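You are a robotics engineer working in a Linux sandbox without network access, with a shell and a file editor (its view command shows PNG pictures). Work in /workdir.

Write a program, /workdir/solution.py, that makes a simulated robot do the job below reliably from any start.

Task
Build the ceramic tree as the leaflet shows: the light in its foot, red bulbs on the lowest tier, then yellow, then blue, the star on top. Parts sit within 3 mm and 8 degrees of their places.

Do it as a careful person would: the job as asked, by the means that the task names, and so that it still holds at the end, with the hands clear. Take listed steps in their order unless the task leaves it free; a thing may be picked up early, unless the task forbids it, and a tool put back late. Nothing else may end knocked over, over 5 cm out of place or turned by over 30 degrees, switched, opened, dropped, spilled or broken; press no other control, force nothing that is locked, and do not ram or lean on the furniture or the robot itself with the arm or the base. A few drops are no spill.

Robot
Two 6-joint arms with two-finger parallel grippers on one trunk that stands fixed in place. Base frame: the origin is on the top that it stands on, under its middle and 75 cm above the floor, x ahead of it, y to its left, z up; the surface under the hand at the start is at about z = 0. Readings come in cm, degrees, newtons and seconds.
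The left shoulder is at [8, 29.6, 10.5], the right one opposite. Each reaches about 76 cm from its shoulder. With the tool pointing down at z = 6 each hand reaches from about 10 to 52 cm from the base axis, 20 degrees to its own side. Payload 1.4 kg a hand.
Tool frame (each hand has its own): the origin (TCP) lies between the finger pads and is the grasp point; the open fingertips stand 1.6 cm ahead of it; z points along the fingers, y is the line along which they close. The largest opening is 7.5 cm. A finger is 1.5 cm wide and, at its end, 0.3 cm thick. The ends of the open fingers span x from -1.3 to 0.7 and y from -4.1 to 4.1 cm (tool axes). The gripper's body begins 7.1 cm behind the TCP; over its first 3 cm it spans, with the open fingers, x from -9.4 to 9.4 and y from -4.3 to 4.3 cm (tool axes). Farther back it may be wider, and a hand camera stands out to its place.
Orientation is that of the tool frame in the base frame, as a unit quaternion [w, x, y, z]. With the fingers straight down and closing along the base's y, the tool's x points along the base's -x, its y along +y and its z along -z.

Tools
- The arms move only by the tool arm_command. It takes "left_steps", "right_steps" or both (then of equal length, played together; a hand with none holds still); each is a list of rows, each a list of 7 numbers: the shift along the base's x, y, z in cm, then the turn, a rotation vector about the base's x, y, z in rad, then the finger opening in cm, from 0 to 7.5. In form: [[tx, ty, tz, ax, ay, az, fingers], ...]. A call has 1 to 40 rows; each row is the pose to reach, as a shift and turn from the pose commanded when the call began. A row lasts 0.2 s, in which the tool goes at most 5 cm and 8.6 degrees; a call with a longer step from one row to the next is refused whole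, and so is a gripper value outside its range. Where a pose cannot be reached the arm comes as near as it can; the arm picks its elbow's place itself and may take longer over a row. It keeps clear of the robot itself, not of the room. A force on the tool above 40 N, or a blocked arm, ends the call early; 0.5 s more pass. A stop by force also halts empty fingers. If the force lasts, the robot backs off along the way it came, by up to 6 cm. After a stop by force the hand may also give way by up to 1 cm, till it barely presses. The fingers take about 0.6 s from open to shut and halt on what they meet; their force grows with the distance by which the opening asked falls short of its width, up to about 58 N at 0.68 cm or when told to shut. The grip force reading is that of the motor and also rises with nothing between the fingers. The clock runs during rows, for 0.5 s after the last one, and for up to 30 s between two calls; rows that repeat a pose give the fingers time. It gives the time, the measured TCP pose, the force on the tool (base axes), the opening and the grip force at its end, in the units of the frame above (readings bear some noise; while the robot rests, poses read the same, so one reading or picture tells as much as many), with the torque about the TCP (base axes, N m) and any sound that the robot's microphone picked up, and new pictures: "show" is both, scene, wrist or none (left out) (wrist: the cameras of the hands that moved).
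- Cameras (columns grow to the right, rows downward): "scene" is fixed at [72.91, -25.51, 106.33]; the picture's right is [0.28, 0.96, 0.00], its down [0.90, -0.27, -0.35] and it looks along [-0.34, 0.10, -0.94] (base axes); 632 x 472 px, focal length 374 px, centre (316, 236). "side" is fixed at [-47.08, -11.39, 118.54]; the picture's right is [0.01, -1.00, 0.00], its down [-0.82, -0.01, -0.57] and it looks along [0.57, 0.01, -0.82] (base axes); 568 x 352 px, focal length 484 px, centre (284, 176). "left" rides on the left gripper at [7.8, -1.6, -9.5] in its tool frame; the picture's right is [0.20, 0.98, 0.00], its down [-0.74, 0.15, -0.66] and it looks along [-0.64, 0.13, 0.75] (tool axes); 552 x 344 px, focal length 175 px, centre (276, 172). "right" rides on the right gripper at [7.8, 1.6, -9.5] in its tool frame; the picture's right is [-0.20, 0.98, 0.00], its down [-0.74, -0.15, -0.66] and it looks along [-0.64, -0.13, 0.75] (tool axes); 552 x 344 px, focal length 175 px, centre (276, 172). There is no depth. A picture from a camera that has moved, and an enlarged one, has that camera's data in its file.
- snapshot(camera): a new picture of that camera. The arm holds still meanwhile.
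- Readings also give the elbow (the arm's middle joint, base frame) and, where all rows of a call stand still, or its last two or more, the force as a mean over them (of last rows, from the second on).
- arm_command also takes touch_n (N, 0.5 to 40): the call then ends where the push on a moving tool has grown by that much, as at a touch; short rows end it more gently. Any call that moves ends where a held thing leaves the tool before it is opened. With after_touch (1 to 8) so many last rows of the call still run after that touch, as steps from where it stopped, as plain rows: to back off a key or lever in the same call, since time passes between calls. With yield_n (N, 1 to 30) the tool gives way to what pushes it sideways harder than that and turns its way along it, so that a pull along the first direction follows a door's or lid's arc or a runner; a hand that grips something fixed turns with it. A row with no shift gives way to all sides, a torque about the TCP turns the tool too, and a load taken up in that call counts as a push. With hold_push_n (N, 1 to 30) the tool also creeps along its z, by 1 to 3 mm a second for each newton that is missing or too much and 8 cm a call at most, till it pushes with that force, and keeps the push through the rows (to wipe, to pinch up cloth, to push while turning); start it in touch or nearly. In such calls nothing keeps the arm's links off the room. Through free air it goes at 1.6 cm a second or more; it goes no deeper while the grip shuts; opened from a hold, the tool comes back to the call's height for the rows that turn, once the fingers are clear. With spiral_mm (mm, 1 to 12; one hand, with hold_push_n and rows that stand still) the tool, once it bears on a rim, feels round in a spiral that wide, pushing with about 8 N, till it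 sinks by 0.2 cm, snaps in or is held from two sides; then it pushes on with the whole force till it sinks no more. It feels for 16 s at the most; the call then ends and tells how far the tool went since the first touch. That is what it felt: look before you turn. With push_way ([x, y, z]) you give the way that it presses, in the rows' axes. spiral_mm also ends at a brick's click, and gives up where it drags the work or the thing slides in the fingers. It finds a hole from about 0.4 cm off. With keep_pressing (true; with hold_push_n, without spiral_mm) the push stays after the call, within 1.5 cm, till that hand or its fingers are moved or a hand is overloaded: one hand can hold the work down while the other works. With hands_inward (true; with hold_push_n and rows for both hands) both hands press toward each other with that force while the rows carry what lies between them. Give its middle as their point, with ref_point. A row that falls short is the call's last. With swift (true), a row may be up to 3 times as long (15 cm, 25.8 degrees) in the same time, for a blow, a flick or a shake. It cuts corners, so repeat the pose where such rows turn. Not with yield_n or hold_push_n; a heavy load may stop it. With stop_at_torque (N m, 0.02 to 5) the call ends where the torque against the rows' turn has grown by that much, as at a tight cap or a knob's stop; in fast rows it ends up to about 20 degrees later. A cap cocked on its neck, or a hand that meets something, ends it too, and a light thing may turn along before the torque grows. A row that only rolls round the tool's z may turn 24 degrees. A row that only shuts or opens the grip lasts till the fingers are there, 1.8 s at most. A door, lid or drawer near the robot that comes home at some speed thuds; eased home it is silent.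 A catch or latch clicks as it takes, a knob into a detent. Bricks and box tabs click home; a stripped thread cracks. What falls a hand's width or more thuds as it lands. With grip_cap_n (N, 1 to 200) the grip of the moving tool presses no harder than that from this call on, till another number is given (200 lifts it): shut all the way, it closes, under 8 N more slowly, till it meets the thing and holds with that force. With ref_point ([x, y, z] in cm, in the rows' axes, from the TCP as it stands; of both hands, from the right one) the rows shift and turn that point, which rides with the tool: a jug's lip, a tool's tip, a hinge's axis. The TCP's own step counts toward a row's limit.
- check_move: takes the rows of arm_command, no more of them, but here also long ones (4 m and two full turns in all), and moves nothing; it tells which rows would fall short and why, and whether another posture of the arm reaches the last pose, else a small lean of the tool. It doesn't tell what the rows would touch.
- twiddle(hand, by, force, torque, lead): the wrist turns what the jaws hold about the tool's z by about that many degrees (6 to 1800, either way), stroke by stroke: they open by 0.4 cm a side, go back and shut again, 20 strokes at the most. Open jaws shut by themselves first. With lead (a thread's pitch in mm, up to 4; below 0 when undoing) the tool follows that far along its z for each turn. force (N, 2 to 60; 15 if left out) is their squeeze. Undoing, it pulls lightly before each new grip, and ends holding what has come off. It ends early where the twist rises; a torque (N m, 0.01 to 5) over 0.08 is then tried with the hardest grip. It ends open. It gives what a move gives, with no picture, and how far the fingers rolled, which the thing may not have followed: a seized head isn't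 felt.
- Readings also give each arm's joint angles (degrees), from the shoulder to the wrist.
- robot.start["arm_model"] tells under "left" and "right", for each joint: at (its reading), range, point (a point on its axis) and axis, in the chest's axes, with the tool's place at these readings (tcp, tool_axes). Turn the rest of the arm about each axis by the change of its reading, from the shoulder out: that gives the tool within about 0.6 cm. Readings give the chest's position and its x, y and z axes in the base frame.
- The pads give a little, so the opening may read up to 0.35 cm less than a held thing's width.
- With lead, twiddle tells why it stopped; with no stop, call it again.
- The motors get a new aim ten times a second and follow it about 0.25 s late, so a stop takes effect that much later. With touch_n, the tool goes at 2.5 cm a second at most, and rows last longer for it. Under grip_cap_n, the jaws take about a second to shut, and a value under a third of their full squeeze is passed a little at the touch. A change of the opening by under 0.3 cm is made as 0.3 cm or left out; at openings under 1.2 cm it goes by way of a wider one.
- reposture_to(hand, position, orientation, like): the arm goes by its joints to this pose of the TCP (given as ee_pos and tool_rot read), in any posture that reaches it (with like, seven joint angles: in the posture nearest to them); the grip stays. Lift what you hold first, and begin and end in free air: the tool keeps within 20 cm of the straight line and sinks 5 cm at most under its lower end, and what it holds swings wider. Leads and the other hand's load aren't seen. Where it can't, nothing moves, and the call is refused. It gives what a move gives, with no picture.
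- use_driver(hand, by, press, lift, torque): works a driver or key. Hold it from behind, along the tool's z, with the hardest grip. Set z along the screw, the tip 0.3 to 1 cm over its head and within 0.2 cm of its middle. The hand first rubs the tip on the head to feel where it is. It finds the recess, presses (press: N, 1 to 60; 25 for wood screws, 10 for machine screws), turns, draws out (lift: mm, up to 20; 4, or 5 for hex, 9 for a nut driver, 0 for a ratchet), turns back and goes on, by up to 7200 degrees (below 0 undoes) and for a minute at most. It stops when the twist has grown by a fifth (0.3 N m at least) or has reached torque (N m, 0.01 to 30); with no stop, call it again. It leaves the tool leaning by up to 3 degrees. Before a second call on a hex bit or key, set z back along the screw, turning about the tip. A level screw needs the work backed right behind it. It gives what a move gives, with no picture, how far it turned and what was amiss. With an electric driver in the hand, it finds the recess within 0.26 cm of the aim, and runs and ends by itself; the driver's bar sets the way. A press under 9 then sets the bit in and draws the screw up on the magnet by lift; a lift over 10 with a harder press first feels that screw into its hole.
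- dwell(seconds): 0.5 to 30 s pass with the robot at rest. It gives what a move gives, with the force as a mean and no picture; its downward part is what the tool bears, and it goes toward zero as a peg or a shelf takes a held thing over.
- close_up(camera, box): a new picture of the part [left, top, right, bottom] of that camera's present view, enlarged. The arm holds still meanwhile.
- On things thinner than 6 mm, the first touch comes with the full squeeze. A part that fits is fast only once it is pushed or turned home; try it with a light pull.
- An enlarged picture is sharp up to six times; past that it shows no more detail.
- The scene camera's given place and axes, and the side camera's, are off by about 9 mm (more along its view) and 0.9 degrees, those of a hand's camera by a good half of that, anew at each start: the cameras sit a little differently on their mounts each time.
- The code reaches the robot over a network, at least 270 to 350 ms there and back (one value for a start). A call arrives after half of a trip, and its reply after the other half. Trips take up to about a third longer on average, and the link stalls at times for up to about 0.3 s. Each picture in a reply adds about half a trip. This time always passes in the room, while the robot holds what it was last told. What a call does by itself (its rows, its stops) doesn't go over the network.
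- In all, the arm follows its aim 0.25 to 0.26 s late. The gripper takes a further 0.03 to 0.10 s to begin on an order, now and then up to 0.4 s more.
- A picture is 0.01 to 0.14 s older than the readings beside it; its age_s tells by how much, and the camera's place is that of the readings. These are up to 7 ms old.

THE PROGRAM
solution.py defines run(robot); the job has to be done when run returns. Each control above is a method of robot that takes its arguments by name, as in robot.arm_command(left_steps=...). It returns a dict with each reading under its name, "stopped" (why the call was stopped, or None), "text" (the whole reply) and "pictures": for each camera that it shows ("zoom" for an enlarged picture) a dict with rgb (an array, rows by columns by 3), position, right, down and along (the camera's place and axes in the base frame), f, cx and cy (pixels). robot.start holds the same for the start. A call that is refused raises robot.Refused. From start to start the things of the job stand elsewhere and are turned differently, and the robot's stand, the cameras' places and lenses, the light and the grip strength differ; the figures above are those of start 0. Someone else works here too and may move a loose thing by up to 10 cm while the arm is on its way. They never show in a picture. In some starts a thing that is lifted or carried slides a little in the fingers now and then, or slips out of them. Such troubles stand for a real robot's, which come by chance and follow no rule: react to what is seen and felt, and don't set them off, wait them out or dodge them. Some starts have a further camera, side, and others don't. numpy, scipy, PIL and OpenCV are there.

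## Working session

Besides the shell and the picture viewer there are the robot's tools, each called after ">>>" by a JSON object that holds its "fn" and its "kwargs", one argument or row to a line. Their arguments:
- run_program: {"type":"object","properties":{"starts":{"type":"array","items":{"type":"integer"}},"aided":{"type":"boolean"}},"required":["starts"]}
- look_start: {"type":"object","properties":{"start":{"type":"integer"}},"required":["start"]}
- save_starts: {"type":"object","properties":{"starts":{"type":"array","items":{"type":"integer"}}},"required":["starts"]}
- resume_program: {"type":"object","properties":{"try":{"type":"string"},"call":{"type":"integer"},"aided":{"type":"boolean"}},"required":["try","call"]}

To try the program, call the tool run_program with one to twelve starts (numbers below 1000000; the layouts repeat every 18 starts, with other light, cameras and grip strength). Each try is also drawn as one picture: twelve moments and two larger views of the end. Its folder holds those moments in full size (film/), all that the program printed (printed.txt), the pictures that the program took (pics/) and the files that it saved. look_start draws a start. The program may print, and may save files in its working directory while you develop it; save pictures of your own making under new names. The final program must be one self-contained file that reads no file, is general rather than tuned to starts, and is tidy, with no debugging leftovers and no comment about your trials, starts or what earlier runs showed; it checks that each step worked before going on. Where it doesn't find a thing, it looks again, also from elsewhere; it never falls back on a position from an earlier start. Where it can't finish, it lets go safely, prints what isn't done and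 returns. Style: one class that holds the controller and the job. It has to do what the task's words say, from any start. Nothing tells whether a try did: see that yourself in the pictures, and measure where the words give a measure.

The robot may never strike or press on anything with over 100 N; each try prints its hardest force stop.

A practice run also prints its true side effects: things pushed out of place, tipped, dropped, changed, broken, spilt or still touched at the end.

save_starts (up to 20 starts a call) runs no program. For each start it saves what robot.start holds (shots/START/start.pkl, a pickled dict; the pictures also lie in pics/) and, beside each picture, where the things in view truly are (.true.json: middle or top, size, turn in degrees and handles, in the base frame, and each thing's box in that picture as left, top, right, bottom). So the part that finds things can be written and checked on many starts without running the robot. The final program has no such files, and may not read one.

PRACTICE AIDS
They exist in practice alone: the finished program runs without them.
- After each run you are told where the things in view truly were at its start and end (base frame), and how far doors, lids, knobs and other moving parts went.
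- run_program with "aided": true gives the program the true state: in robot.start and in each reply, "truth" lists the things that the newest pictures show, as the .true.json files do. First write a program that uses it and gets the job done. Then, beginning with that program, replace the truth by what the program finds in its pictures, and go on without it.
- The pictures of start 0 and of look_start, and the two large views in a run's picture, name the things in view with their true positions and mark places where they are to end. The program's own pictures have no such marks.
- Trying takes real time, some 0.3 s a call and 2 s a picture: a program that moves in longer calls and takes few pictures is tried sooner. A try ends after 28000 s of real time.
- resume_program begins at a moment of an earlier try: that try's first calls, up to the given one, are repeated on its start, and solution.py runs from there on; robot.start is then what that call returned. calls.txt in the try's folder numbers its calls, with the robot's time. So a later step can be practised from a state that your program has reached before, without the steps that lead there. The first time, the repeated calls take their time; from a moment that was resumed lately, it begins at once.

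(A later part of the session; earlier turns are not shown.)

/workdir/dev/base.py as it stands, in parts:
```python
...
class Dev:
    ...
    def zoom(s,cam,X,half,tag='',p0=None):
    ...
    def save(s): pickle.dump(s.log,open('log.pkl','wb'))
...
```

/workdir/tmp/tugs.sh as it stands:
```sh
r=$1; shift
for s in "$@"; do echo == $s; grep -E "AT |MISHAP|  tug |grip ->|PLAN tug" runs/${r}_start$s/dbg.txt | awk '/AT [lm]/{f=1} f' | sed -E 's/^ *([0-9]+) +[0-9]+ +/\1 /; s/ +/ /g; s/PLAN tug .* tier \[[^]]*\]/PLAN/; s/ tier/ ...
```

```bash
cd /workdir; cat tmp/body.py; ls runs/072_start311 runs/072_start311/pics | head -50; cut -c1-200 runs/072_start311/dbg.txt | tail -40
```

```text
def body(D):
    tier=D.loose('large tier')[0]; leg=D.tugging(tier); arm=leg.arm
    def pic():
        P=arm.pose; D.log('POSE',P[:3,3],P[2,:3],'tip',apply(P,[(0.74,0,1.21)])[0])
        c=D.cameras[0]; D.shoot(c,project(c.picture,apply(inverse(c.pose),[tier.pose[:3,3]+(-4,1,0)]))[0],7)
    def grip(arm,force):
        pic(); start=arm.pose.copy()
        for k in (1,2,3):
            D.slide(arm,shift(*leg.stroke*k/3)@start,0.8,False); pic()
        arm.width=-9
    D.grip=grip
    D.attempt(D.tug,leg); del D.grip
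runs/072_start311:
calls.txt
dbg.txt
film
film.png
pics
printed.txt
recs.pkl
solution.py

runs/072_start311/pics:
044_right.json
044_right.png
047_right.json
047_right.png
049_right.json
049_right.png
052_zoom.json
052_zoom.png
054_zoom.json
054_zoom.png
056_zoom.json
056_zoom.png
059_zoom.json
059_zoom.png
061_zoom.json
061_zoom.png
064_zoom.json
064_zoom.png
066_zoom.json
066_zoom.png
068_zoom.json
068_zoom.png
072_right.json
072_right.png
  42    15   slide [-0.36  0.27  0.37] miss [ 0.11 -0.03 -0.76] F [1. 1. 1.] w 0.0
  43    16   pic right f518 large:0.62/13 0.1s
  44    17   slide [-0.14  0.27  0.95] miss [-0.1  -0.24 -0.6 ] F [1. 1. 0.] w 0.0
  45    18   pic right f521 !large:0.58/5 !large:0.39/1 large:0.58/5 0.1s
  46    19   slide [0.08 0.31 0.7 ] miss [ 0.02  0.02 -0.03] F [ 1. -0. -1.] w 0.0
  47    21   pic right f514 large:0.62/3 0.0s
  48    22   tug [ 2.14  0.41 -0.43] miss [0.18 0.09 1.7 ] F [-3. -0.  1.] w 0.0
  48    22 POSE [ 72.4  -10.44   3.41] [-0.64  0.58 -0.5 ] tip [73.2  -9.99  2.32]
  50    25   slide [-0.3  -2.71  0.  ] miss [0.03 0.04 0.2 ] F [ 2.  1. -1.] w 0.0
  50    25 POSE [ 72.13 -13.1    3.61] [-0.63  0.59 -0.5 ] tip [ 72.93 -12.64   2.53]
  52    27   slide [-0.32 -2.75 -0.2 ] miss [-0.07  0.21  0.15] F [ 3.  1. -0.] w 0.0
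  52    27 POSE [ 71.73 -15.64   3.55] [-0.64  0.58 -0.5 ] tip [ 72.53 -15.19   2.47]
  54    30   slide [-0.22 -2.91 -0.15] miss [-0.04  0.12  0.18] F [ 2.  1. -0.] w 0.0
  54    30 POSE [ 71.47 -18.43   3.59] [-0.63  0.58 -0.51] tip [ 72.26 -17.97   2.5 ]
  56    33   release -> 0.0 [0.   0.07 0.01]
  57    36   slide [0. 0. 6.] miss [0.04 0.19 0.22] F [-2. -0. -1.] w 0.0
  58    37   pic right f174  0.0s
  58    37     leaflet [51.75 23.88  0.02] yaw 90 tilt 0.2 seen 0 sd [1.95 0.73 0.6 ]
  58    37     small tier [24.32 22.38  0.  ] yaw -3 tilt 0.0 seen 8 sd [0.4  0.45 0.4 ]
  58    37     tip [39.78 15.27 -0.  ] yaw -0 tilt 0.0 seen 15 sd [0.5  0.43 0.42]
  58    37     star [24.62  3.28  0.7 ] yaw 90 tilt 0.9 seen 9 sd [0.82 0.39 0.4 ]
  58    37     yellow bulb [46.53 -3.13 -0.  ] yaw 0 tilt 0.1 seen 3 sd [0.1  0.4  0.43]
  58    37     yellow bulb [52.61 -3.03  0.  ] yaw 0 tilt 0.2 seen 4 sd [0.1  0.4  0.45]
  58    37     yellow bulb [32.04 11.78 -0.  ] yaw 0 tilt 0.1 seen 9 sd [0.1  0.42 0.4 ]
  58    37     red bulb [29.58 -8.81 -0.  ] yaw 0 tilt 0.0 seen 3 sd [0.1  0.39 0.4 ]
  58    37     red bulb [20.74 -7.74  0.  ] yaw 0 tilt 0.1 seen 2 sd [0.1  0.4  0.39]
  58    37     red bulb [ 32.19 -13.67  -0.  ] yaw 0 tilt 0.1 seen 2 sd [0.1 0.4 0.4]
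  58    37     blue bulb [56.32 18.07  0.  ] yaw 0 tilt 0.2 seen 5 sd [0.1  0.44 0.47]
  58    37     blue bulb [13.34  4.68 -0.  ] yaw 0 tilt 0.2 seen 7 sd [0.1  0.41 0.39]
  58    37     blue bulb [ 8.46 12.24 -0.  ] yaw 0 tilt 0.3 seen 5 sd [0.1  0.43 0.4 ]
  58    37     board [24.65  3.26  0.02] yaw -0 tilt 0.0 seen 14 sd [0.38 0.4  0.39]
  58    37     medium tier [80.03 11.35 -0.  ] yaw 41 tilt 0.0 seen 5 sd [0.4  0.44 0.57]
  58    37     foot [57.71  7.58 -0.01] yaw 60 tilt 0.0 seen 9 sd [32.14  0.43  0.46]
  58    37     yellow bulb [ 49.15 -14.29  -0.  ] yaw -0 tilt 0.2 seen 4 sd [0.1  0.39 0.44]
  58    37     blue bulb [ 57.77 -14.85   0.  ] yaw -0 tilt 0.1 seen 3 sd [0.1  0.39 0.47]
  58    37     light [ 42.31 -18.61   0.01] yaw -0 tilt 0.0 seen 5 sd [0.1  0.39 0.42]
  58    37     red bulb [42.16  9.91 -0.  ] yaw -0 tilt 0.1 seen 3 sd [0.1  0.42 0.43]
  58    37     left [ 0.07  0.47 -0.01  0.71 -0.73 -1.34] sd [0.51 0.76 0.83 0.67 0.35 0.46] base [-0.    0.11  0.   -0.22  0.15 -0.07] cam [-0.09  0.18  0.05  0.65 -0.06 -0.49]
  58    37     right [-0.24  0.84 -0.41  3.34 -0.56  0.87] sd [0.4  0.5  0.82 0.6  0.29 0.27] base [-0.02  0.23  0.    0.82 -0.04 -0.51] cam [-0.26 -0.13 -0.16 -0.05 -0.25  0.48]
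  58    37 END robot time 33 clock 89
```

```bash
cd /workdir; diff tmp/dev_bak65/p7_plan.py dev/p7_plan.py; diff tmp/dev_bak65/p8_hands.py dev/p8_hands.py; bash tmp/tugs.sh 071 293 311 329 347 365 240; ls runs | grep -E "^07[01]|^06[6-9]" | tr '\n' ' '
```

```text
146c146
<             opening, point = 0.0, socket + 1.6 * np.sign(aside) * left
---
>             opening, point = 0.0, socket + 1.6 * np.sign(aside) * left + 0.45 * away
148c148
<         swings, tilts, rolls = np.mgrid[-22.5:23:7.5, 31:70:1.5, -45:46:7.5].reshape(3, -1) * DEG
---
>         swings, tilts, rolls = np.mgrid[-30:31:7.5, 31:70:1.5, -45:46:3.75].reshape(3, -1) * DEG
150,153c150,158
<         holds = shift(z=0.3 + opening / 2 * abs(holds[:, 2, 1])) @ holds
<         poses = shift(*tier.pose[:3, 3] + point + 0.45 * away) @ holds
<         cost = self.strain(arm, poses, opening, room=-0.4) + (2 + 10 * opening) * rolls ** 2
<         cost[(poses @ arm.camera.pose)[:, 2, 3] < 1.7] = np.inf
---
>         holds = shift(z=0.3 + opening / 2 * abs(holds[:, 2, 1]) if opening else 0.6) @ holds
>         poses = shift(*tier.pose[:3, 3] + point) @ holds
>         cost = self.strain(arm, poses, opening, room=-0.4) + (2 + 20 * opening) * rolls ** 2
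>         balls = hand_balls(opening, arm.camera.given[:3, 3])
>         centres, radii = apply(poses, balls[:, :3]), balls[:, 3]
>         cost[((centres[..., 2] - radii)[:, radii > 1] < 0.35).any(1)] = np.inf
>         cost -= 20 * gaps(centres + 0.3 * away, radii, tier.pose, tier.solids[:1], 0)
>         if not opening:
>             cost -= 10 * np.sign(aside) * poses[:, :3, 1] @ away
160c165
<             cost[left_over] = np.maximum(np.where(room > 1.0, cost[left_over], np.inf),
---
>             cost[left_over] = np.maximum(np.where(room > 1.5, cost[left_over], np.inf),
76c76
<         self.attempt(self.grip, arm, 30)
---
>         self.attempt(self.grip, arm, 20)
== 293
77 AT medium [80.35 11.43 0. ] reach 76.8 yaw 41 True|PLAN 0.0 [-2.91 -4.73 -0. ] cost -4.0| miss [-0.14 0.04 0.18]|grip -> 0.0 40.9
94 AT medium [80.49 10.42 0. ] reach 77.2 yaw 51 True|PLAN 2.4 [-7.36 1.97 -0. ] cost 19.7| miss [ 0.34 -0.18 1.25]|grip -> 1.82 16.1
112 AT medium [73.88 11.08 -0. ] reach 70.7 yaw 43 True|PLAN 0.0 [-2.76 -4.23 -0. ] cost -8.8| miss [-0.05 -0.01 0.19]|grip -> 0.0 42.3
128 AT medium [73.87 9.48 -0. ] reach 71.1 yaw 60 True|PLAN 2.4 [-6.98 2.14 -0. ] cost -0.7| miss [0.05 0.11 1.3 ]|grip -> 1.56 15.2
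153 AT medium [67.04 10.49 -0. ] reach 64.3 yaw 53 False
153 AT large [ 79.37 -15.43 -0. ] reach 73.9 yaw 14 True|PLAN 0.0 [-0.84 -8.17 -0. ] cost -12.7| miss [ 0.18 -0.02 1.14]|grip -> 0.0 38.5
177 AT large [ 79.31 -15.98 -0. ] reach 73.5 yaw 18 True|PLAN 0.0 [-0.82 -7.45 -0. ] cost -12.8| miss [-0.19 0.19 0.15]|grip -> 0.0 38.1|MISHAP search LookupError no large is to be seen|MISHAP search LookupError no large is to be 
== 311
35 AT medium [80.81 11.38 0. ] reach 77.2 yaw 41 False
35 AT large [ 79.83 -15.72 0. ] reach 74.7 yaw 13 True|PLAN 0.0 [-0.89 -8.12 -0. ] cost -12.6| miss [-0.11 0.22 -0.05]|grip -> 0.0 42.2
53 AT large [ 80.89 -16.02 0. ] reach 75.5 yaw 6 True|PLAN 0.0 [-3.64 6.84 0. ] cost -12.5| miss [0.17 0.11 1.52]|grip -> 0.0 42.6
77 AT large [ 80.55 -15.95 0. ] reach 75.1 yaw 5 True|PLAN 0.0 [-3.63 6.79 0. ] cost -12.6| miss [-0.11 -0.31 0.02]|grip -> 0.0 42.2
95 AT large [ 81.19 -14.64 -0. ] reach 75.9 yaw 1 True|PLAN 0.0 [-3.33 6.01 0. ] cost -12.5| miss [-0.38 -0.29 -0.31]|grip -> 0.0 42.2
115 AT large [ 81.66 -14.04 -0. ] reach 76.5 yaw 1 True|PLAN 0.0 [-3.29 5.85 0. ] cost -12.3| miss [ 0.05 -0.28 0.01]|grip -> 0.0 42.3
133 AT large [ 82.34 -12.46 -0. ] reach 77.5 yaw 83 True|PLAN 2.4 [-13.56 -3.15 -0. ] cost 14.0| miss [0.32 0.02 1.29]|grip -> 0.0 38.1
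151 AT large [ 83.48 -12.27 -0. ] reach 78.6 yaw 89 True|PLAN 0.0 [-3.14 5.36 0. ] cost -7.0| miss [-0.04 0. 0.72]|grip -> 0.0 0.0
== 329
91 AT medium [79.84 10.8 -0. ] reach 76.6 yaw 40 True|PLAN 0.0 [-2.95 -4.7 -0. ] cost -3.8| miss [ 0.05 -0.07 -0.04]|grip -> 0.0 42.4
108 AT medium [80.23 9.12 -0. ] reach 77.4 yaw 55 True|PLAN 2.4 [-8.89 2.53 -0. ] cost 14.6| miss [ 0.05 -0.2 1.55]|MISHAP grip RuntimeError the left arm was stopped: stopped in row 1 (left hand): the h
131 AT medium [80.3 8.92 -0. ] reach 77.5 yaw 58 True|PLAN 2.4 [-8.95 2.57 -0. ] cost 11.8| miss [ 0.19 -0.09 1.05]|grip -> 1.77 16.2
148 AT medium [73.22 12.07 -0. ] reach 69.8 yaw 72 True|PLAN 2.4 [-7.58 2.05 -0. ] cost -8.1| miss [ 0.25 -0.07 1.17]|grip -> 1.67 16.5
164 AT medium [66.71 13.3 -0. ] reach 63.2 yaw 63 False
164 AT large [ 78.73 -16.04 0. ] reach 73.6 yaw 13 True|PLAN 0.0 [-0.9 -8.17 -0. ] cost -12.7| miss [-0.03 0.18 0.13]|grip -> 0.0 42.0
182 AT large [ 79.51 -19.15 -0. ] reach 73.7 yaw 38 True|PLAN 2.4 [-11.62 -1.75 -0. ] cost -1.0| miss [ 0.16 -0.16 1.52]|grip -> 1.48 16.5
213 AT large [ 68.71 -21.17 -0. ] reach 62.7 yaw 37 False
== 347
59 AT medium [80.11 11.65 0. ] reach 76.5 yaw 41 True|PLAN 0.0 [-2.91 -4.75 -0. ] cost -4.1| miss [-0.03 0.24 -0.01]|grip -> 0.0 40.7
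76 AT medium [80.33 10.56 -0. ] reach 77.0 yaw 51 True|PLAN 2.4 [-8.69 2.31 -0. ] cost 16.5| miss [ 0.23 -0.16 1.12]|grip -> 1.8 16.0
93 AT medium [72.77 11.94 -0. ] reach 69.3 yaw 46 True|PLAN 0.0 [-2.5 -3.88 -0. ] cost -12.9| miss [0.25 0.11 1.24]|grip -> 0.0 0.0
119 AT medium [72.6 11.51 -0. ] reach 69.3 yaw 51 True|PLAN 2.4 [-5.58 1.58 -0. ] cost -2.0| miss [0.41 0.02 1.24]|grip -> 1.52 16.0
135 AT medium [67.96 11.67 -0. ] reach 64.7 yaw 42 False
135 AT large [ 79.23 -15.18 -0.01] reach 73.9 yaw 14 True|PLAN 0.0 [-0.83 -8.17 -0. ] cost -12.7| miss [-0.1 0.25 0.09]|grip -> 0.0 42.2
155 AT large [ 80.7 -18.63 -0. ] reach 74.4 yaw 42 True|PLAN 2.4 [-11.04 -1.71 -0. ] cost -5.2| miss [ 0.19 -0.03 1.12]|grip -> 1.57 15.8
174 AT large [ 70.11 -17.01 -0. ] reach 64.3 yaw 73 False
== 365
35 AT medium [80.55 11.46 0. ] reach 77.1 yaw 41 False
35 AT large [ 79.62 -15.58 -0. ] reach 74.6 yaw 14 True|PLAN 0.0 [-0.87 -8.12 -0. ] cost -12.6| miss [ 0.21 -0.01 1.32]|grip -> 0.0 42.1
58 AT large [ 78.99 -15.8 -0. ] reach 73.5 yaw 16 True|PLAN 0.0 [-0.84 -7.71 -0. ] cost -12.8| miss [-0.23 0.3 0.08]|grip -> 0.0 42.1
77 AT large [ 80.05 -18.55 -0. ] reach 74.1 yaw 40 True|PLAN 2.4 [-11.93 -1.86 -0. ] cost -2.4| miss [0.24 0.08 1.2 ]|grip -> 1.5 16.3
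95 AT large [ 69.46 -20.57 -0. ] reach 63.3 yaw 37 False
== 240
58 AT medium [67.87 13.52 0. ] reach 63.7 yaw 82 False
58 AT large [78.9 -9.13 -0.01] reach 75.6 yaw 14 True|PLAN 0.0 [-4.49 6.82 0. ] cost -12.4| miss [-0. -0.37 -0.11]|grip -> 0.0 13.9
76 AT large [79.53 -8.26 0. ] reach 76.3 yaw 14 True|PLAN 0.0 [-4.51 6.71 0. ] cost -11.8| miss [0.02 0.11 1.29]|grip -> 0.0 13.3
102 AT large [79.53 -8.27 0. ] reach 76.3 yaw 14 True|PLAN 0.0 [-4.51 6.71 0. ] cost -11.8| miss [0.41 0.23 1.94]|grip -> 0.0 13.7
126 AT large [79.53 -8.21 0. ] reach 76.3 yaw 13 True|PLAN 0.0 [-4.47 6.63 0. ] cost -11.9| miss [ 0.03 -0.35 0.24]|grip -> 0.0 13.6
144 AT large [79.99 -6.98 0. ] reach 77.1 yaw 10 True|PLAN 0.0 [-4.15 5.98 0. ] cost -6.1|MISHAP tug RuntimeError the right arm does not come to its aim
149 AT large [79.97 -7.01 0. ] reach 77.1 yaw 10 True|PLAN 0.0 [-4.16 5.99 0. ] cost -8.2| miss [ 0.75 -0.14 2.97]|grip -> 0.0 13.3
167 AT large [80.2 -4.4 0. ] reach 78.1 yaw 82 True|PLAN 2.4 [-6.1 -2.12 -0. ] cost 11.5| miss [0.18 0.25 1.03]|grip -> 0.0 44.9
066_start185 067_start203 067_start204 067_start221 067_start222 067_start239 067_start257 067_start275 068_start275 069_start275 070_start275 071_start240 071_start293 071_start311 071_start329 071_start347 071_start365 
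```

```bash
cd /workdir; grep -n -i "tier" dev/p2_things.py | head -20; sed -n '/^def tier/,/^def /p' dev/p2_things.py; sed -n '/^def hand_balls/,/^def /p' dev/p1_geom.py dev/p2_things.py; grep -n "^FINGER" -A4 dev/p*.py; cat tmp/t4.py; bash tmp/tugs.sh 067 203 204 221 222 239 257 275
```

```text
107:def tier(profile, half, ring, phase, weight, bulb_kind, next_kind):
184:                  seats={'light': shift(z=[4.4]), 'large tier': shift(z=[4.0])}),
188:    'large tier': tier([(6.87, 0.36), (5.92, 2.0), (4.42, 4.4)], 1.79, 7.19, QUARTER / 2, 3.5,
189:                       'red bulb', 'medium tier'),
190:    'medium tier': tier([(5.49, 0.28), (4.76, 1.8), (3.41, 4.0)], 1.39, 5.79, 0, 2.1,
191:                        'yellow bulb', 'small tier'),
192:    'small tier': tier([(4.19, 0.25), (3.52, 1.8), (2.51, 3.6)], 1.03, 4.49, QUARTER / 2, 1.1,
201:          ('small tier', fallen(MODELS['small tier'], [128], [50])),
def tier(profile, half, ring, phase, weight, bulb_kind, next_kind):
    top = profile[-1][1]
    places = ring * np.c_[np.cos(phase + TURNS[::6]), np.sin(phase + TURNS[::6])]
    solids = [lathe([(profile[0][0] - 0.35, 0)] + profile, 'green', 0.1)] + spigot(half, top)
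    for at in places:
        solids += [lathe([(0.772, 0.26), (0.772, SOCKET_TOP - 0.04), (0.73, SOCKET_TOP - 0.01)], 'white', at=at),
                   disc(0.286, SOCKET_TOP, 'dark', at=at)]
    return model(solids, 'green', grip=top + 0.45, width=2 * half, force=40, weight=weight, depth=SPIGOT,
                 period=QUARTER, rests=turn(2, TURNS[:6]), sockets=np.c_[places, np.zeros(4)],
                 seats={bulb_kind: shift(*places.T, SOCKET_TOP - PEG), next_kind: shift(z=[top])})


def tip():
def hand_balls(opening, lens):
    """Balls (x, y, z, radius) that cover the hand, the bulky parts with some room to spare."""
    finger = [(0.6, 1.07, 0.14), (-0.2, 1.07, 0.14), (0.55, 0.55, 0.2), (-0.85, 0.5, 0.2), (0.45, -0.05, 0.27),
              (-1.45, -0.1, 0.27), (0.35, -1.44, 0.4), (-1.05, -1.44, 0.4), (-2.45, -1.44, 0.4), (0.1, -3.0, 0.8),
              (-1.7, -3.2, 0.8), (-3.5, -3.2, 0.8), (-0.2, -4.8, 1.2), (-2.6, -4.8, 1.2), (-5.0, -4.9, 1.2)]
    return np.array([(x, side * (opening / 2 + r), z, r) for x, z, r in finger for side in (-1, 1)]
                    + [(x, y, -7.0, 2.1) for x in (-7.9, -4.4, -0.7) for y in (-3.2, 0, 3.2)]
                    + [(-4.4, 0, z, 4.6) for z in (-10.5, -14, -18)]
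                    + [(*(lens + (1.25, 0, -2.4)), 1.6)] + [(x, lens[1] * x / 8, -12.4, 1.2) for x in (2, 4.5, 7)])


def limb_balls(frames):
dev/p2_things.py:216:FINGER = np.array([(1.21, 0.74, -0.28, 0.28), (1.0, 0.72, -0.55, 0.32), (-0.05, 0.7, -1.7, 0.53),
dev/p2_things.py-217-                   (-1.44, 0.74, -2.84, 0.76), (-5.4, 0.73, -6.04, 2.42)])
dev/p2_things.py-218-PINCH = np.array([0.15, 0.0, 0.8])
dev/p2_things.py-219-GRIPPER = [box((-9.4, 0.8), (-4.6, 4.6), (-8.5, -5.4)), rod((-4.4, 0, -9), (-4.4, 0, -19), 3.6)]
dev/p2_things.py-220-LIMBS = [[lathe([(5.0, 0), (5.0, 14)], sides=8)], [rod((0, 0, 0), (0, 0, UPPER_ARM), 4.2)],
import sys,re; sys.path.insert(0,'/workdir/dev')
from ck import *
for run,n,kind in (('65:185',308,'medium'),('65:185',326,'medium'),('65:185',340,'medium'),('65:185',368,'medium'),('65:185',408,'medium'),('67:275',155,'medium'),('64:167',106,'large'),('64:167',126,'large'),('64:150',117,'large'),('64:150',142,'large'),('64:150',161,'large')):
    D=ck(run,n); tier=(D.loose(kind+' tier')+[None])[0]
    if tier is None: continue
    t=time.time(); l=D.tugging(tier)
    if l is None: print(run,n,None); continue
    P=tier.pose@l.hold; b=hand_balls(l.opening,l.arm.camera.given[:3,3]); c=apply(P,b[:,:3]); y=P[:3,1]
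    print(run,n,'op',l.opening,'cost %.1f'%l.cost,'stroke',l.stroke,'z',P[2,:3],'fh %.0f'%(wrap(np.arctan2(-y[0],y[1])-np.arctan2(l.away[1],l.away[0]))/DEG),'h %.2f'%(c[-4,2]-1.6),'g %.2f'%gaps(c[None],b[:,3],tier.pose,tier.solids[:1],3)[0],solve_joints(l.arm.base,P)[2].round(2)/DEG,'%.1fs'%(time.time()-t))
== 203
40 AT large [ 79.54 -15.69 0. ] reach 74.6 yaw 13 True|PLAN 0.0 [-0.88 -8.13 -0. ] cost -12.8| miss [0.09 0.17 0.86]|grip -> 0.0 42.6
67 AT large [ 79.1 -16.36 -0. ] reach 73.7 yaw 20 True|PLAN 0.0 [-0.81 -7.03 -0. ] cost -12.9| miss [-0.19 -0.15 -0.4 ]|grip -> 0.0 42.4
85 AT large [ 80.16 -16.46 -0. ] reach 74.7 yaw 14 True|PLAN 0.0 [-0.95 -7.95 -0. ] cost -12.8| miss [0.03 0.15 0.09]|grip -> 0.0 42.4
103 AT large [ 80.44 -18.5 -0. ] reach 74.6 yaw 30 True|PLAN 2.4 [-11.19 -1.76 -0. ] cost -7.0| miss [0.12 0.19 1.08]|grip -> 1.83 26.6
122 AT large [ 71.08 -19.12 -0. ] reach 65.3 yaw 43 False
122 AT medium [79.9 11.21 -0. ] reach 76.5 yaw 41 False
== 204
73 AT large [79.18 -9.41 -0.02] reach 75.5 yaw 14 True|PLAN 0.0 [-4.48 6.83 0. ] cost -12.5| miss [-0.11 -0.21 -0.27]|grip -> 0.06 0.1
89 AT large [79.79 -8.99 0. ] reach 76.2 yaw 19 True|PLAN 0.0 [-0.18 -8.14 -0. ] cost -12.7| miss [0.01 0.28 0.17]|grip -> 0.06 0.0
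108 AT large [ 80.39 -11.02 0. ] reach 76.2 yaw 35 True|PLAN 2.4 [-5.5 -1.42 -0. ] cost 4.6| miss [0.15 0.08 1.25]|grip -> 1.76 27.1
132 AT large [ 76.36 -10.96 -0. ] reach 72.3 yaw 53 True|PLAN 2.4 [-5.96 -1.63 -0. ] cost -2.4| miss [0.37 0.28 1.1 ]|grip -> 1.76 28.7
147 AT large [ 71.99 -11.02 -0. ] reach 68.1 yaw 63 False
147 AT medium [68.2 13.17 -0.01] reach 63.7 yaw 82 False
== 221
83 AT large [ 79.43 -15.32 -0. ] reach 73.8 yaw 14 True|PLAN 0.0 [-0.83 -8.18 -0. ] cost -12.9| miss [-0.02 0.18 0.1 ]|grip -> 0.0 39.8
99 AT large [ 79.82 -17.67 -0. ] reach 73.6 yaw 31 True|PLAN 2.4 [-10.32 -1.77 -0. ] cost -7.1| miss [0.16 0.17 1.07]|grip -> 1.83 26.0
116 AT large [ 71.49 -17.78 -0. ] reach 65.4 yaw 43 False
116 AT medium [80.18 11.44 0. ] reach 76.6 yaw 41 True|PLAN 0.0 [-2.91 -4.73 -0. ] cost -5.1| miss [ 0.11 -0.07 0.12]|grip -> 0.0 42.5
139 AT medium [79.88 10.02 -0. ] reach 76.7 yaw 56 True|PLAN 2.4 [-9.92 2.72 -0. ] cost 9.5| miss [ 0.39 -0.21 1.24]|grip -> 1.68 27.3
156 AT medium [71.89 13.33 -0. ] reach 68.1 yaw 70 False
== 222
61 AT large [79.04 -9.39 -0.01] reach 75.5 yaw 14 True|PLAN 0.0 [-4.48 6.84 0. ] cost -12.6| miss [ 0.08 -0.28 -0.08]|grip -> 0.0 14.5
78 AT large [78.53 -7.66 -0. ] reach 75.4 yaw 89 True|PLAN 0.0 [-3.12 4.51 0. ] cost -12.8| miss [ 0.1 -0.25 0.02]|grip -> 0.0 14.0
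94 AT large [78.26 -5.74 -0. ] reach 75.8 yaw 74 True|PLAN 2.4 [-7.84 -2.66 -0. ] cost 1.9| miss [0.42 0.1 1.15]|grip -> 1.77 28.0
112 AT large [71.87 -7.75 -0. ] reach 69.1 yaw 75 True|PLAN 2.4 [-2.68 -0.92 -0. ] cost 4.9|MISHAP tug RuntimeError the large is not where it was
118 AT large [80.4 -9.05 -0. ] reach 76.8 yaw 70 True|PLAN 2.4 [-11.42 -3.25 -0. ] cost 2.4| miss [0.17 0.2 1.07]|grip -> 1.86 26.5
135 AT large [ 70.09 -12.43 -0. ] reach 66.0 yaw 68 False
135 AT medium [68.06 13.23 -0.01] reach 63.9 yaw 82 False
== 239
83 AT large [ 79.02 -15.53 0. ] reach 73.7 yaw 13 True|PLAN 0.0 [-0.86 -8.16 -0. ] cost -12.9| miss [ 0.17 -0.13 0.72]|grip -> 0.0 42.6
103 AT large [ 79.02 -16.52 -0. ] reach 73.4 yaw 21 True|PLAN 0.0 [-0.81 -6.8 -0. ] cost -12.9| miss [0.07 0.22 0.07]|grip -> 0.0 42.2
121 AT large [ 79.22 -18.19 -0. ] reach 73.3 yaw 35 True|PLAN 2.4 [-10.02 -1.63 -0. ] cost -6.4| miss [0.35 0.04 1.05]|grip -> 1.81 26.9
141 AT large [ 70.89 -19.38 -0. ] reach 64.9 yaw 44 False
141 AT medium [79.81 11.19 -0. ] reach 76.3 yaw 41 True|PLAN 0.0 [-2.93 -4.72 -0. ] cost -5.1| miss [ 0.1 -0.05 0.17]|grip -> 0.0 42.6
162 AT medium [80.06 9.55 -0. ] reach 77.0 yaw 56 True|PLAN 2.4 [-10.13 2.84 -0. ] cost 10.0| miss [ 0.38 -0.13 1.21]|grip -> 1.74 26.1
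179 AT medium [71.97 12.85 -0. ] reach 68.4 yaw 69 False
== 257
81 AT large [ 78.92 -15.74 -0. ] reach 73.4 yaw 13 True|PLAN 0.0 [-0.87 -8.17 -0. ] cost -12.9| miss [-0.06 0.06 0.94]|grip -> 0.0 42.0
106 AT large [ 78.88 -16.12 -0. ] reach 73.3 yaw 16 True|PLAN 0.0 [-0.85 -7.62 -0. ] cost -12.9| miss [0.09 0.17 0.07]|grip -> 0.0 42.0
125 AT large [ 79.17 -18.22 -0. ] reach 73.2 yaw 34 True|PLAN 2.4 [-9.92 -1.63 -0. ] cost -6.7| miss [0.08 0.15 1.07]|grip -> 1.73 26.3
147 AT large [ 70.93 -19.16 -0. ] reach 64.9 yaw 46 False
147 AT medium [79.87 10.99 -0. ] reach 76.4 yaw 41 True|PLAN 0.0 [-2.94 -4.72 -0. ] cost -5.1| miss [ 0.22 -0.09 0.3 ]|grip -> 0.0 40.1
163 AT medium [80.2 9.24 -0. ] reach 77.2 yaw 56 True|PLAN 2.4 [-8.77 2.47 -0. ] cost 11.1| miss [ 0.45 -0.17 1.33]|grip -> 1.65 27.2
180 AT medium [73.04 11.82 -0. ] reach 69.6 yaw 65 True|PLAN 2.4 [-7.32 2. -0. ] cost -5.6| miss [ 0.57 -0.07 1.38]|grip -> 1.65 26.1
196 AT medium [67.64 12.95 -0. ] reach 64.1 yaw 63 False
== 275
76 AT large [ 79.12 -15.71 0. ] reach 73.9 yaw 13 True|PLAN 0.0 [-0.87 -8.17 -0. ] cost -12.9| miss [0.23 0.01 1.49]|grip -> 0.0 42.2
101 AT large [ 78.96 -15.76 -0. ] reach 73.5 yaw 14 True|PLAN 0.0 [-0.86 -8.11 -0. ] cost -12.9| miss [0.01 0.23 0.04]|grip -> 0.0 42.6
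120 AT large [ 79.39 -17.81 -0. ] reach 73.5 yaw 29 True|PLAN 2.4 [-10.22 -1.74 -0. ] cost -6.9| miss [0.22 0.16 1.06]|grip -> 1.79 26.1
141 AT large [ 71.28 -18.31 -0. ] reach 65.4 yaw 43 False
141 AT medium [79.95 11.08 -0. ] reach 76.6 yaw 41 True|PLAN 0.0 [-2.94 -4.73 -0. ] cost -5.1| miss [ 0.03 -0.1 0.13]|grip -> 0.0 42.5
162 AT medium [80.23 9.34 -0. ] reach 77.3 yaw 57 True|PLAN 2.4 [-8.83 2.47 -0. ] cost 10.5| miss [ 0.42 -0.16 1.24]|MISHAP grip RuntimeError the left arm was stopped: stopped in row 1 (left hand): the h
180 AT medium [81.19 8.83 -0. ] reach 78.3 yaw 61 True|PLAN 2.4 [-9.44 2.67 -0. ] cost 9.5| miss [ 0.29 -0.17 1.17]|grip -> 0.0 42.4
198 AT medium [81.95 8.14 -0. ] reach 79.3 yaw 66 True|PLAN 2.4 [-8.29 2.4 -0. ] cost 12.7| miss [ 0.39 -0.19 1.19]|grip -> 0.59 2.6
216 AT medium [82.92 7.61 -0. ] reach 80.3 yaw 70 False
```

```bash
cd /workdir; python3 - <<'E'
from PIL import Image
import glob
fs=sorted(glob.glob('runs/072_start311/pics/*zoom.png'))
ims=[Image.open(f).convert('RGB').resize((400,300)) for f in fs[:8]]
m=Image.new('RGB',(1600,600))
for i,im in enumerate(ims): m.paste(im,((i%4)*400,(i//4)*300))
m.save('tmp/m.png')
E
```

```text
(no output)
```

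View /workdir/tmp/m.png

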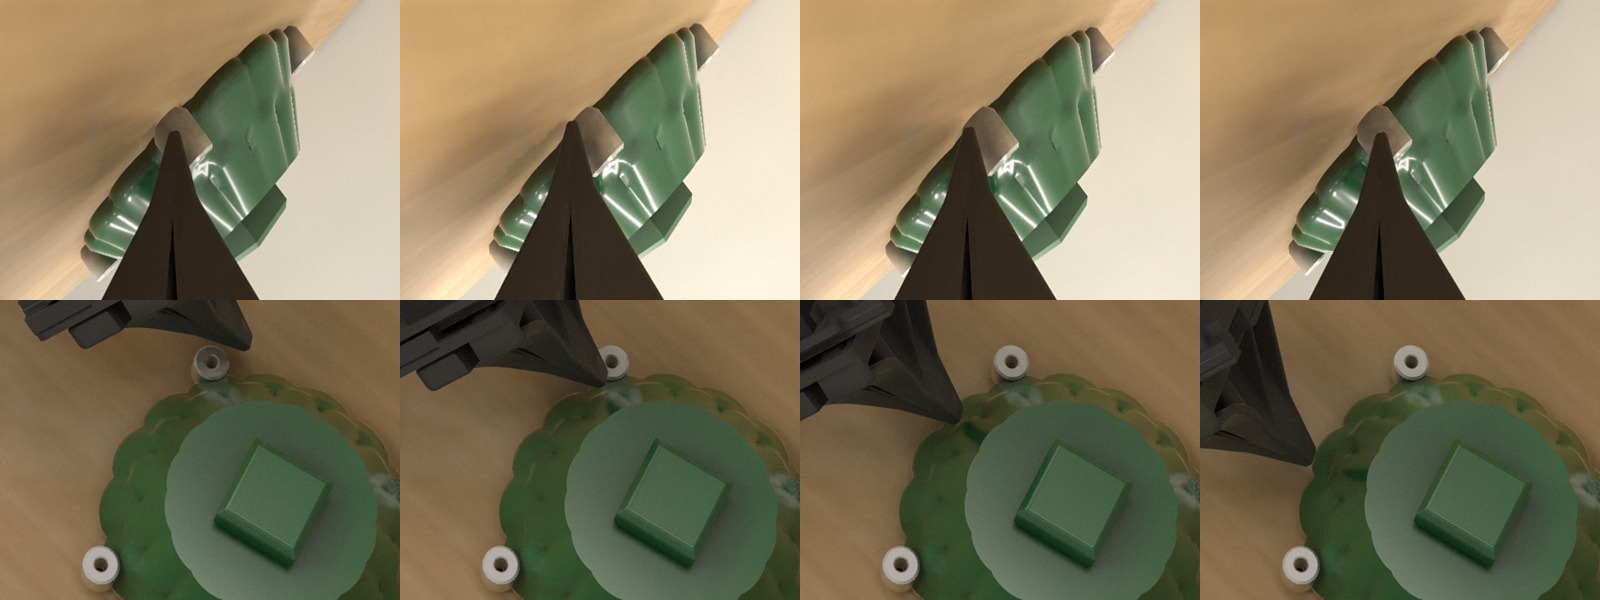

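```bash
cd /workdir; grep -n "def survey" -A22 dev/p4_vision.py; grep -n "def shoot" -A22 dev/p4_vision.py; grep -n "last_loss" dev/p*.py; grep -n "^GROUND" -A2 dev/p*.py; grep -n "def on_table" -A16 dev/p*.py; awk 'length>120{print FILENAME": "FNR}' dev/p*.py
```

```text
305:    def survey(self):
306-        """Pictures of the fixed cameras that cover the table, tile by tile."""
307-        for camera in [camera for camera in self.cameras if camera.parent is None]:
308-            local = apply(inverse(camera.pose), GROUND[self.on_table(GROUND)])
309-            pixels = project(camera.picture, local)
310-            left = in_frame(camera.picture, pixels, 2) & (local[:, 2] > 0)
311-            zoom = np.clip(9 * np.median(local[:, 2]) / camera.picture['f'], 1.2, 4)
312-            half = np.array(camera.picture['rgb'].shape[1::-1]) / zoom / 2
313-            covers = (abs(pixels[:, None] - pixels) < 0.8 * half).all(-1)
314-            while left.sum() > 8:
315-                best = covers[:, left].sum(1).argmax()
316-                left &= ~covers[best]
317-                yield self.shoot(camera, pixels[best], zoom)
318-
319-    def look(self, arm, targets, points=None, margin=1.0):
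320-        """Studies a picture of the hand's camera, enlarged to hold some points (or the whole view)."""
321-        camera, centre, zoom = arm.camera, None, 1.0
322-        if points is not None:
323-            local = apply(inverse(self.world(camera)), points)
324-            pixels = project(camera.picture, local)
325-            room = margin * camera.picture['f'] / np.maximum(local[:, 2:], 3)
326-            low, high = (pixels - room).min(0), (pixels + room).max(0)
327-            centre, zoom = (low + high) / 2, min(4.0, *(camera.picture['rgb'].shape[1::-1] / (high - low)))
20:    def shoot(self, camera, centre=None, zoom=1.0):
21-        """A new picture, enlarged about a pixel of the camera's whole view; a swaying arm is waited for."""
22-        arm, picture = camera.parent, self.snap(camera, centre, zoom)
23-        if arm:
24-            for _ in range(3):
25-                sway = twist_of(inverse(shift(*arm.offset) @ arm.told @ camera.given) @ picture_pose(picture))
26-                if length(sway[:3]) < 0.35 * DEG and length(sway[3:]) < 0.25:
27-                    break
28-                self.read(arm, self.robot.dwell(seconds=0.6))
29-                picture = self.snap(camera, centre, zoom)
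30-            self.read_picture(arm, picture)
31-        return SimpleNamespace(camera=camera, picture=picture, planes={})
32-
33-    def in_sight(self, view, points, border=0.0, without=()):
34-        """Which points of the world show in a picture, at least border cm from its edge."""
35-        local = apply(inverse(self.world(view.camera)), points)
36-        room = border * view.picture['f'] / np.maximum(local[:, 2:], 1.0)
37-        free = cast(np.zeros(3), local, self.scene(view.camera, without))[0] > length(local)
38-        return free & (local[:, 2] > 1) & in_frame(view.picture, project(view.picture, local), room)
39-
40-    def stray(self, view, thing):
41-        """How far a thing may lie to the side of the line of sight on which it is expected, in cm."""
42-        pose, _, spread = self.relation(view.camera, thing)
dev/p3_filter.py:56:        self.places, self.last_loss, self.missed = [(6.0, -30.0), (6.0, 30.0)], (30.0, 0.0), None
dev/p3_filter.py:102:        self.last_loss = self.world(thing)[:2, 3]
dev/p6_job.py:92:        worth *= 1 + 4 * np.exp(-length(spots[:, :2] - self.last_loss) / 12)
dev/p3_filter.py:15:GROUND = np.array([(x, y, 1.0) for x in range(-8, 86, 4) for y in range(-72, 73, 4)])
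dev/p3_filter.py-16-
dev/p3_filter.py-17-
dev/p4_vision.py:174:    def on_table(self, points, margin=0.0):
dev/p4_vision.py-175-        """Which points lie before the wall and within an arm's length."""
dev/p4_vision.py-176-        near = self.reaches(points[:, :2]).min(0) < 85
dev/p4_vision.py-177-        sheet = self.one('leaflet')
dev/p4_vision.py-178-        if sheet is None:
dev/p4_vision.py-179-            return near
dev/p4_vision.py-180-        depth = apply(inverse(sheet.pose), points)[:, 0]
dev/p4_vision.py-181-        return near & (depth < WALL - margin) & (depth > WALL - TABLE_DEPTH + margin)
dev/p4_vision.py-182-
dev/p4_vision.py-183-    def discover(self, view):
dev/p4_vision.py-184-        """Takes the coloured patches that nothing known accounts for as new things."""
dev/p4_vision.py-185-        for colour, mask in colour_masks(view.picture['rgb'] * view.camera.gains).items():
dev/p4_vision.py-186-            hulls = [hull for hull in blobs(mask) if in_frame(view.picture, hull, 2).all()]
dev/p4_vision.py-187-            for hull in hulls:
dev/p4_vision.py-188-                eye = self.world(view.camera)
dev/p4_vision.py-189-                pixels = (hull[::1 + len(hull) // 8] * 2 + middle_of(hull)) / 3
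dev/p4_vision.py-190-                rays = unproject(view.picture, pixels) @ eye[:3, :3].T
dev/p4_vision.py: 266
```

```bash
cd /workdir; sed -n 183,232p dev/p4_vision.py; sed -n 262,268p dev/p4_vision.py; awk '$1>=186 && $1<=250' runs/071_start293/dbg.txt | grep -E "pic|SEARCH|MISHAP" | cut -c1-170 | head -40
```

```text
    def discover(self, view):
        """Takes the coloured patches that nothing known accounts for as new things."""
        for colour, mask in colour_masks(view.picture['rgb'] * view.camera.gains).items():
            hulls = [hull for hull in blobs(mask) if in_frame(view.picture, hull, 2).all()]
            for hull in hulls:
                eye = self.world(view.camera)
                pixels = (hull[::1 + len(hull) // 8] * 2 + middle_of(hull)) / 3
                rays = unproject(view.picture, pixels) @ eye[:3, :3].T
                if (rays[:, 2] > -0.15 * length(rays)).any():
                    continue
                ground = eye[:3, 3] - rays * eye[2, 3] / rays[:, 2:]
                if not self.on_table(ground).any():
                    continue
                depth, paint = cast(eye[:3, 3], rays, self.scene(without=[self.one('board')]))
                if np.mean(depth < length(ground - eye[:3, 3])) < 0.3:
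                    self.recognise(view, colour, hull)
        if self.one('board') is None and self.one('star'):
            self.find_board(view, self.one('star'))

    def guesses(self, view, colour, hull):
        """The kinds, models and poses whose outline is most like a patch.

        The coarser the picture, the more it counts that most parts stand; one that is missed may have fallen.
        """
        eye, board = self.world(view.camera), self.one('board')
        ray = eye[:3, :3] @ unproject(view.picture, middle_of(hull))
        scale, guesses = view.picture['f'] * -ray[2] / eye[2, 3], []
        for kind, part in [*MODELS.items(), *(pair for pair in FALLEN if pair[0] == self.missed)]:
            for rest in part.rests if part.colour == colour else ():
                middle = apply(rest, part.tinted).mean(0)
                pose = shift(*(eye[:3, 3] + ray * (middle[2] - eye[2, 3]) / ray[2] - middle)) @ rest
                boarded = board and self.covers(board, apply(pose, part.tinted).mean(0), 0)
                if part is MODELS['star'] and board and not boarded:
                    continue
                if part is not MODELS['star'] and boarded:
                    rise = BOARD_TOP - (PEG if part.pegged and rest[2, 2] > 0.9 else 0)
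                    pose = shift(*(ray * rise / ray[2])) @ pose
                shadow = hull_of(project(view.picture, apply(inverse(eye) @ pose, part.tinted)))
                offset = unproject(view.picture, middle_of(shadow)) @ eye[:3, :3].T
                height = pose[2, 3] - rest[2, 3] + middle[2] - eye[2, 3]
                guesses.append(SimpleNamespace(kind=kind, model=part,
                                               pose=shift(*(ray / ray[2] - offset / offset[2]) * height) @ pose,
                                               score=likeness(hull, shadow) - 1.25 / scale * (rest[2, 2] < 0.5)))
        guesses.sort(key=lambda guess: -guess.score)
        return [guess for guess in guesses[:6] if guess.score > max(0.5, guesses[0].score - 0.15)]

    def recognise(self, view, colour, hull):
        """Takes a patch for the likeliest thing, if the fit bears that out and the thing isn't known yet."""
        back, scene = inverse(self.world(view.camera)), self.scene(view.camera)
        guesses = self.guesses(view, colour, hull)
        poses = poses[inverse(poses)[:, 0, 3] < -10]

        def share(mask, marks):
            pixels = project(view.picture, apply(inverse(eye) @ poses, marks))
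            return (np.sqrt(sample(cv2.blur(np.float32(mask), (3, 3)), pixels)) * in_frame(view.picture, pixels)).mean(1)

        pale = cv2.erode(np.uint8(masks['white'] | masks['green']), np.ones((3, 3)))
 189   440   pic right f174 !medium:0.16/5 0.1s
 189   440 SEARCH large tier
 190   441   pic right f174 !medium:0.20/6 0.1s
 192   447   pic scene f1024 foot:0.98/0 medium:0.92/0 small:0.82/0 tip:0.93/0 star:0.95/0 light:0.84/0 yellow:1.00/0 yellow:1.00/0 yellow:1.00/0 yellow:1.00/0 red:1.00/0
 193   448   pic scene f1024 medium:0.90/0 small:0.84/0 tip:0.93/0 yellow:1.00/0 yellow:1.00/0 yellow:1.00/0 blue:1.00/0 red:1.00/0 board:1.00/0 0.2s
 194   450   pic scene f1024 foot:0.95/0 small:0.82/0 tip:0.93/0 star:0.95/0 light:0.84/0 yellow:1.00/0 yellow:1.00/0 yellow:1.00/0 yellow:1.00/0 red:1.00/0 red:1.00/0 re
 195   451   pic scene f1020 foot:0.94/0 medium:0.92/0 light:0.91/1 yellow:1.00/0 yellow:0.93/0 yellow:1.00/0 red:1.00/0 blue:0.93/0 0.2s
 196   452   pic scene f1024 small:0.82/0 tip:0.93/0 star:0.95/0 yellow:1.00/0 red:1.00/0 red:1.00/0 blue:1.00/0 blue:1.00/0 red:1.00/0 board:1.00/0 0.2s
 197   454   pic side f905 medium:0.89/0 small:0.98/0 tip:0.93/0 light:0.96/0 yellow:1.00/0 yellow:1.00/0 yellow:1.00/0 yellow:1.00/0 blue:1.00/0 red:1.00/0 blue:1.00/0 b
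 198   455   pic side f905 small:0.93/0 tip:0.93/0 star:1.00/0 yellow:1.00/0 yellow:1.00/0 red:0.92/0 red:1.00/0 blue:1.00/0 blue:1.00/0 red:1.00/0 board:1.00/0 0.2s
 199   456   pic side f905 foot:0.98/0 medium:0.87/0 tip:0.94/0 star:1.00/0 light:0.86/0 yellow:1.00/0 yellow:1.00/0 yellow:1.00/0 red:0.86/0 red:0.92/0 blue:1.00/0 red:1
 200   457   pic side f905 medium:0.89/0 small:1.00/0 tip:0.93/0 yellow:1.00/0 yellow:1.00/0 blue:1.00/0 red:1.00/0 board:1.00/0 0.2s
 201   458   pic side f906 foot:0.98/0 tip:1.00/0 star:1.00/0 light:0.86/0 yellow:1.00/0 yellow:1.00/0 red:0.93/0 red:0.92/0 red:1.00/0 red:1.00/0 board:1.00/0 0.2s
 202   460   pic side f905 small:0.93/0 tip:0.93/0 star:1.00/0 yellow:1.00/0 blue:1.00/0 blue:1.00/0 red:1.00/0 board:1.00/0 0.2s
 204   464   pic right f174 medium:0.76/1 !medium:0.19/5 0.1s
 206   469   pic right f174 !medium:0.55/0 small:0.78/0 tip:1.00/1 star:0.88/0 yellow:1.00/0 yellow:1.00/0 board:1.00/3 0.2s
 209   476   pic left f174 medium:0.82/0 blue:1.00/1 0.1s
 211   480   pic left f174 foot:1.00/0 !medium:0.56/2 tip:0.92/3 star:1.00/0 !light:0.58/0 yellow:0.87/0 red:1.00/0 red:1.00/0 board:0.97/3 !medium:0.43/1 0.2s
 215   488   pic right f174 small:0.88/0 0.0s
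 219   497   pic left f174 foot:0.96/0 0.0s
 221   503   pic left f174 !medium:0.51/0 tip:0.91/3 light:0.68/0 yellow:1.00/0 red:1.00/1 red:1.00/0 red:0.92/0 board:1.00/3 !medium:0.33/0 0.2s
 224   511   pic right f174 foot:0.98/0 !medium:0.56/1 tip:0.80/1 light:0.90/0 yellow:1.00/0 red:1.00/0 red:0.92/0 board:0.97/2 0.2s
 226   517   pic right f174 medium:0.63/0 small:0.89/0 tip:0.79/1 yellow:1.00/0 red:1.00/0 board:0.98/4 0.1s
 230   529   pic left f174 foot:0.98/1 !medium:0.57/0 tip:0.94/1 !light:0.50/0 yellow:1.00/0 red:0.92/0 red:0.93/0 red:1.00/0 board:1.00/4 !tip:0.42/0 0.2s
 233   537   pic right f174 medium:0.63/0 yellow:1.00/0 yellow:1.00/0 blue:1.00/1 blue:0.93/0 !medium:0.32/0 0.1s
 235   542   pic right f174 !medium:0.57/1 small:0.67/1 tip:0.71/1 star:0.95/0 yellow:1.00/0 red:1.00/0 blue:1.00/0 blue:1.00/0 board:0.95/0 0.2s
 237   546   pic right f174 !small:0.59/0 tip:0.89/0 star:0.96/0 yellow:0.93/0 blue:0.92/0 board:0.88/0 0.1s
 241   559   pic left f174 medium:0.77/0 blue:1.00/0 0.1s
 243   565   pic left f174 foot:0.94/1 !light:0.53/0 yellow:1.00/0 red:1.00/0 red:1.00/0 red:1.00/0 0.1s
 246   575   pic right f174 medium:0.86/0 blue:1.00/0 !medium:0.20/1 0.1s
 246   575 MISHAP search LookupError no large tier is to be seen
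 246   575 SEARCH large tier
 247   577   pic right f174 medium:0.86/0 blue:1.00/0 !medium:0.23/1 0.1s
 249   582   pic scene f1024 foot:0.95/0 medium:0.92/0 small:0.82/0 tip:0.93/0 star:0.95/0 light:0.84/0 yellow:1.00/0 yellow:1.00/0 yellow:1.00/0 yellow:1.00/0 red:1.00/0
 250   584   pic scene f1024 medium:0.90/0 small:0.84/0 tip:0.93/0 yellow:1.00/0 yellow:1.00/0 yellow:1.00/0 blue:1.00/0 red:1.00/0 board:1.00/0 0.2s
```

```bash
cd /workdir; sed -n 229,256p dev/p4_vision.py; ls runs/071_start293/pics | grep png | tr '\n' ' ' | cut -c1-1500 | tail -c 600; python3 dev/ov.py 71:293 3 530 -189 -204 -233 -246 -192 -193
```

```text
    def recognise(self, view, colour, hull):
        """Takes a patch for the likeliest thing, if the fit bears that out and the thing isn't known yet."""
        back, scene = inverse(self.world(view.camera)), self.scene(view.camera)
        guesses = self.guesses(view, colour, hull)
        if not guesses or len(self.things) > SLOTS - 14:
            return
        for guess in guesses:
            guess.solids = [piece for piece in guess.model.solids if piece.paint != 'crease']
            guess.found, score = sweep_outline(view.picture, back @ guess.pose, self.resting_spread(guess, 0.2),
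                                               guess.solids, scene, view.planes)
            guess.score += score
        best = max(guesses, key=lambda guess: guess.score)
        for other in self.things:
            apart = length(self.world(other)[:3, 3] - best.pose[:3, 3])
            if other.kind == best.kind and apart < 1.0 + 3 * self.stray(view, other):
                return
        thing = self.add_thing(best.kind, best.model, best.pose, self.resting_spread(best, ANYWHERE))
        sights = self.sights(view, thing)
        sights.solids = best.solids
        if not self.settle(view, thing, sights, best.found):
            return self.forget(thing)
        self.places.append(thing.pose[:2, 3])
        if thing.kind == 'foot':
            self.loosen(thing, spread_of(0, 30, 0, 0))

    def find_leaflet(self, view):
        """Tries each green patch as each of the leaflet's drawings, with the sheet turned every way."""
        eye, sheet = self.world(view.camera), MODELS['leaflet']
g 165_zoom.png 167_zoom.png 169_zoom.png 172_zoom.png 174_zoom.png 181_left.png 182_left.png 184_zoom.png 187_right.png 189_right.png 191_zoom.png 193_zoom.png 195_zoom.png 197_zoom.png 204_right.png 205_right.png 207_zoom.png 208_zoom.png 209_zoom.png 211_zoom.png 213_right.png 215_right.png 217_zoom.png 224_right.png 225_right.png 227_zoom.png 228_zoom.png 229_zoom.png 230_zoom.png 231_zoom.png 232_zoom.png 234_zoom.png 235_zoom.png 236_zoom.png 237_zoom.png 238_zoom.png 240_right.png 242_right.png 246_left.png 248_left.png 253_right.png 257_left.png 259_left.png 263_right.png 265_right.png
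```

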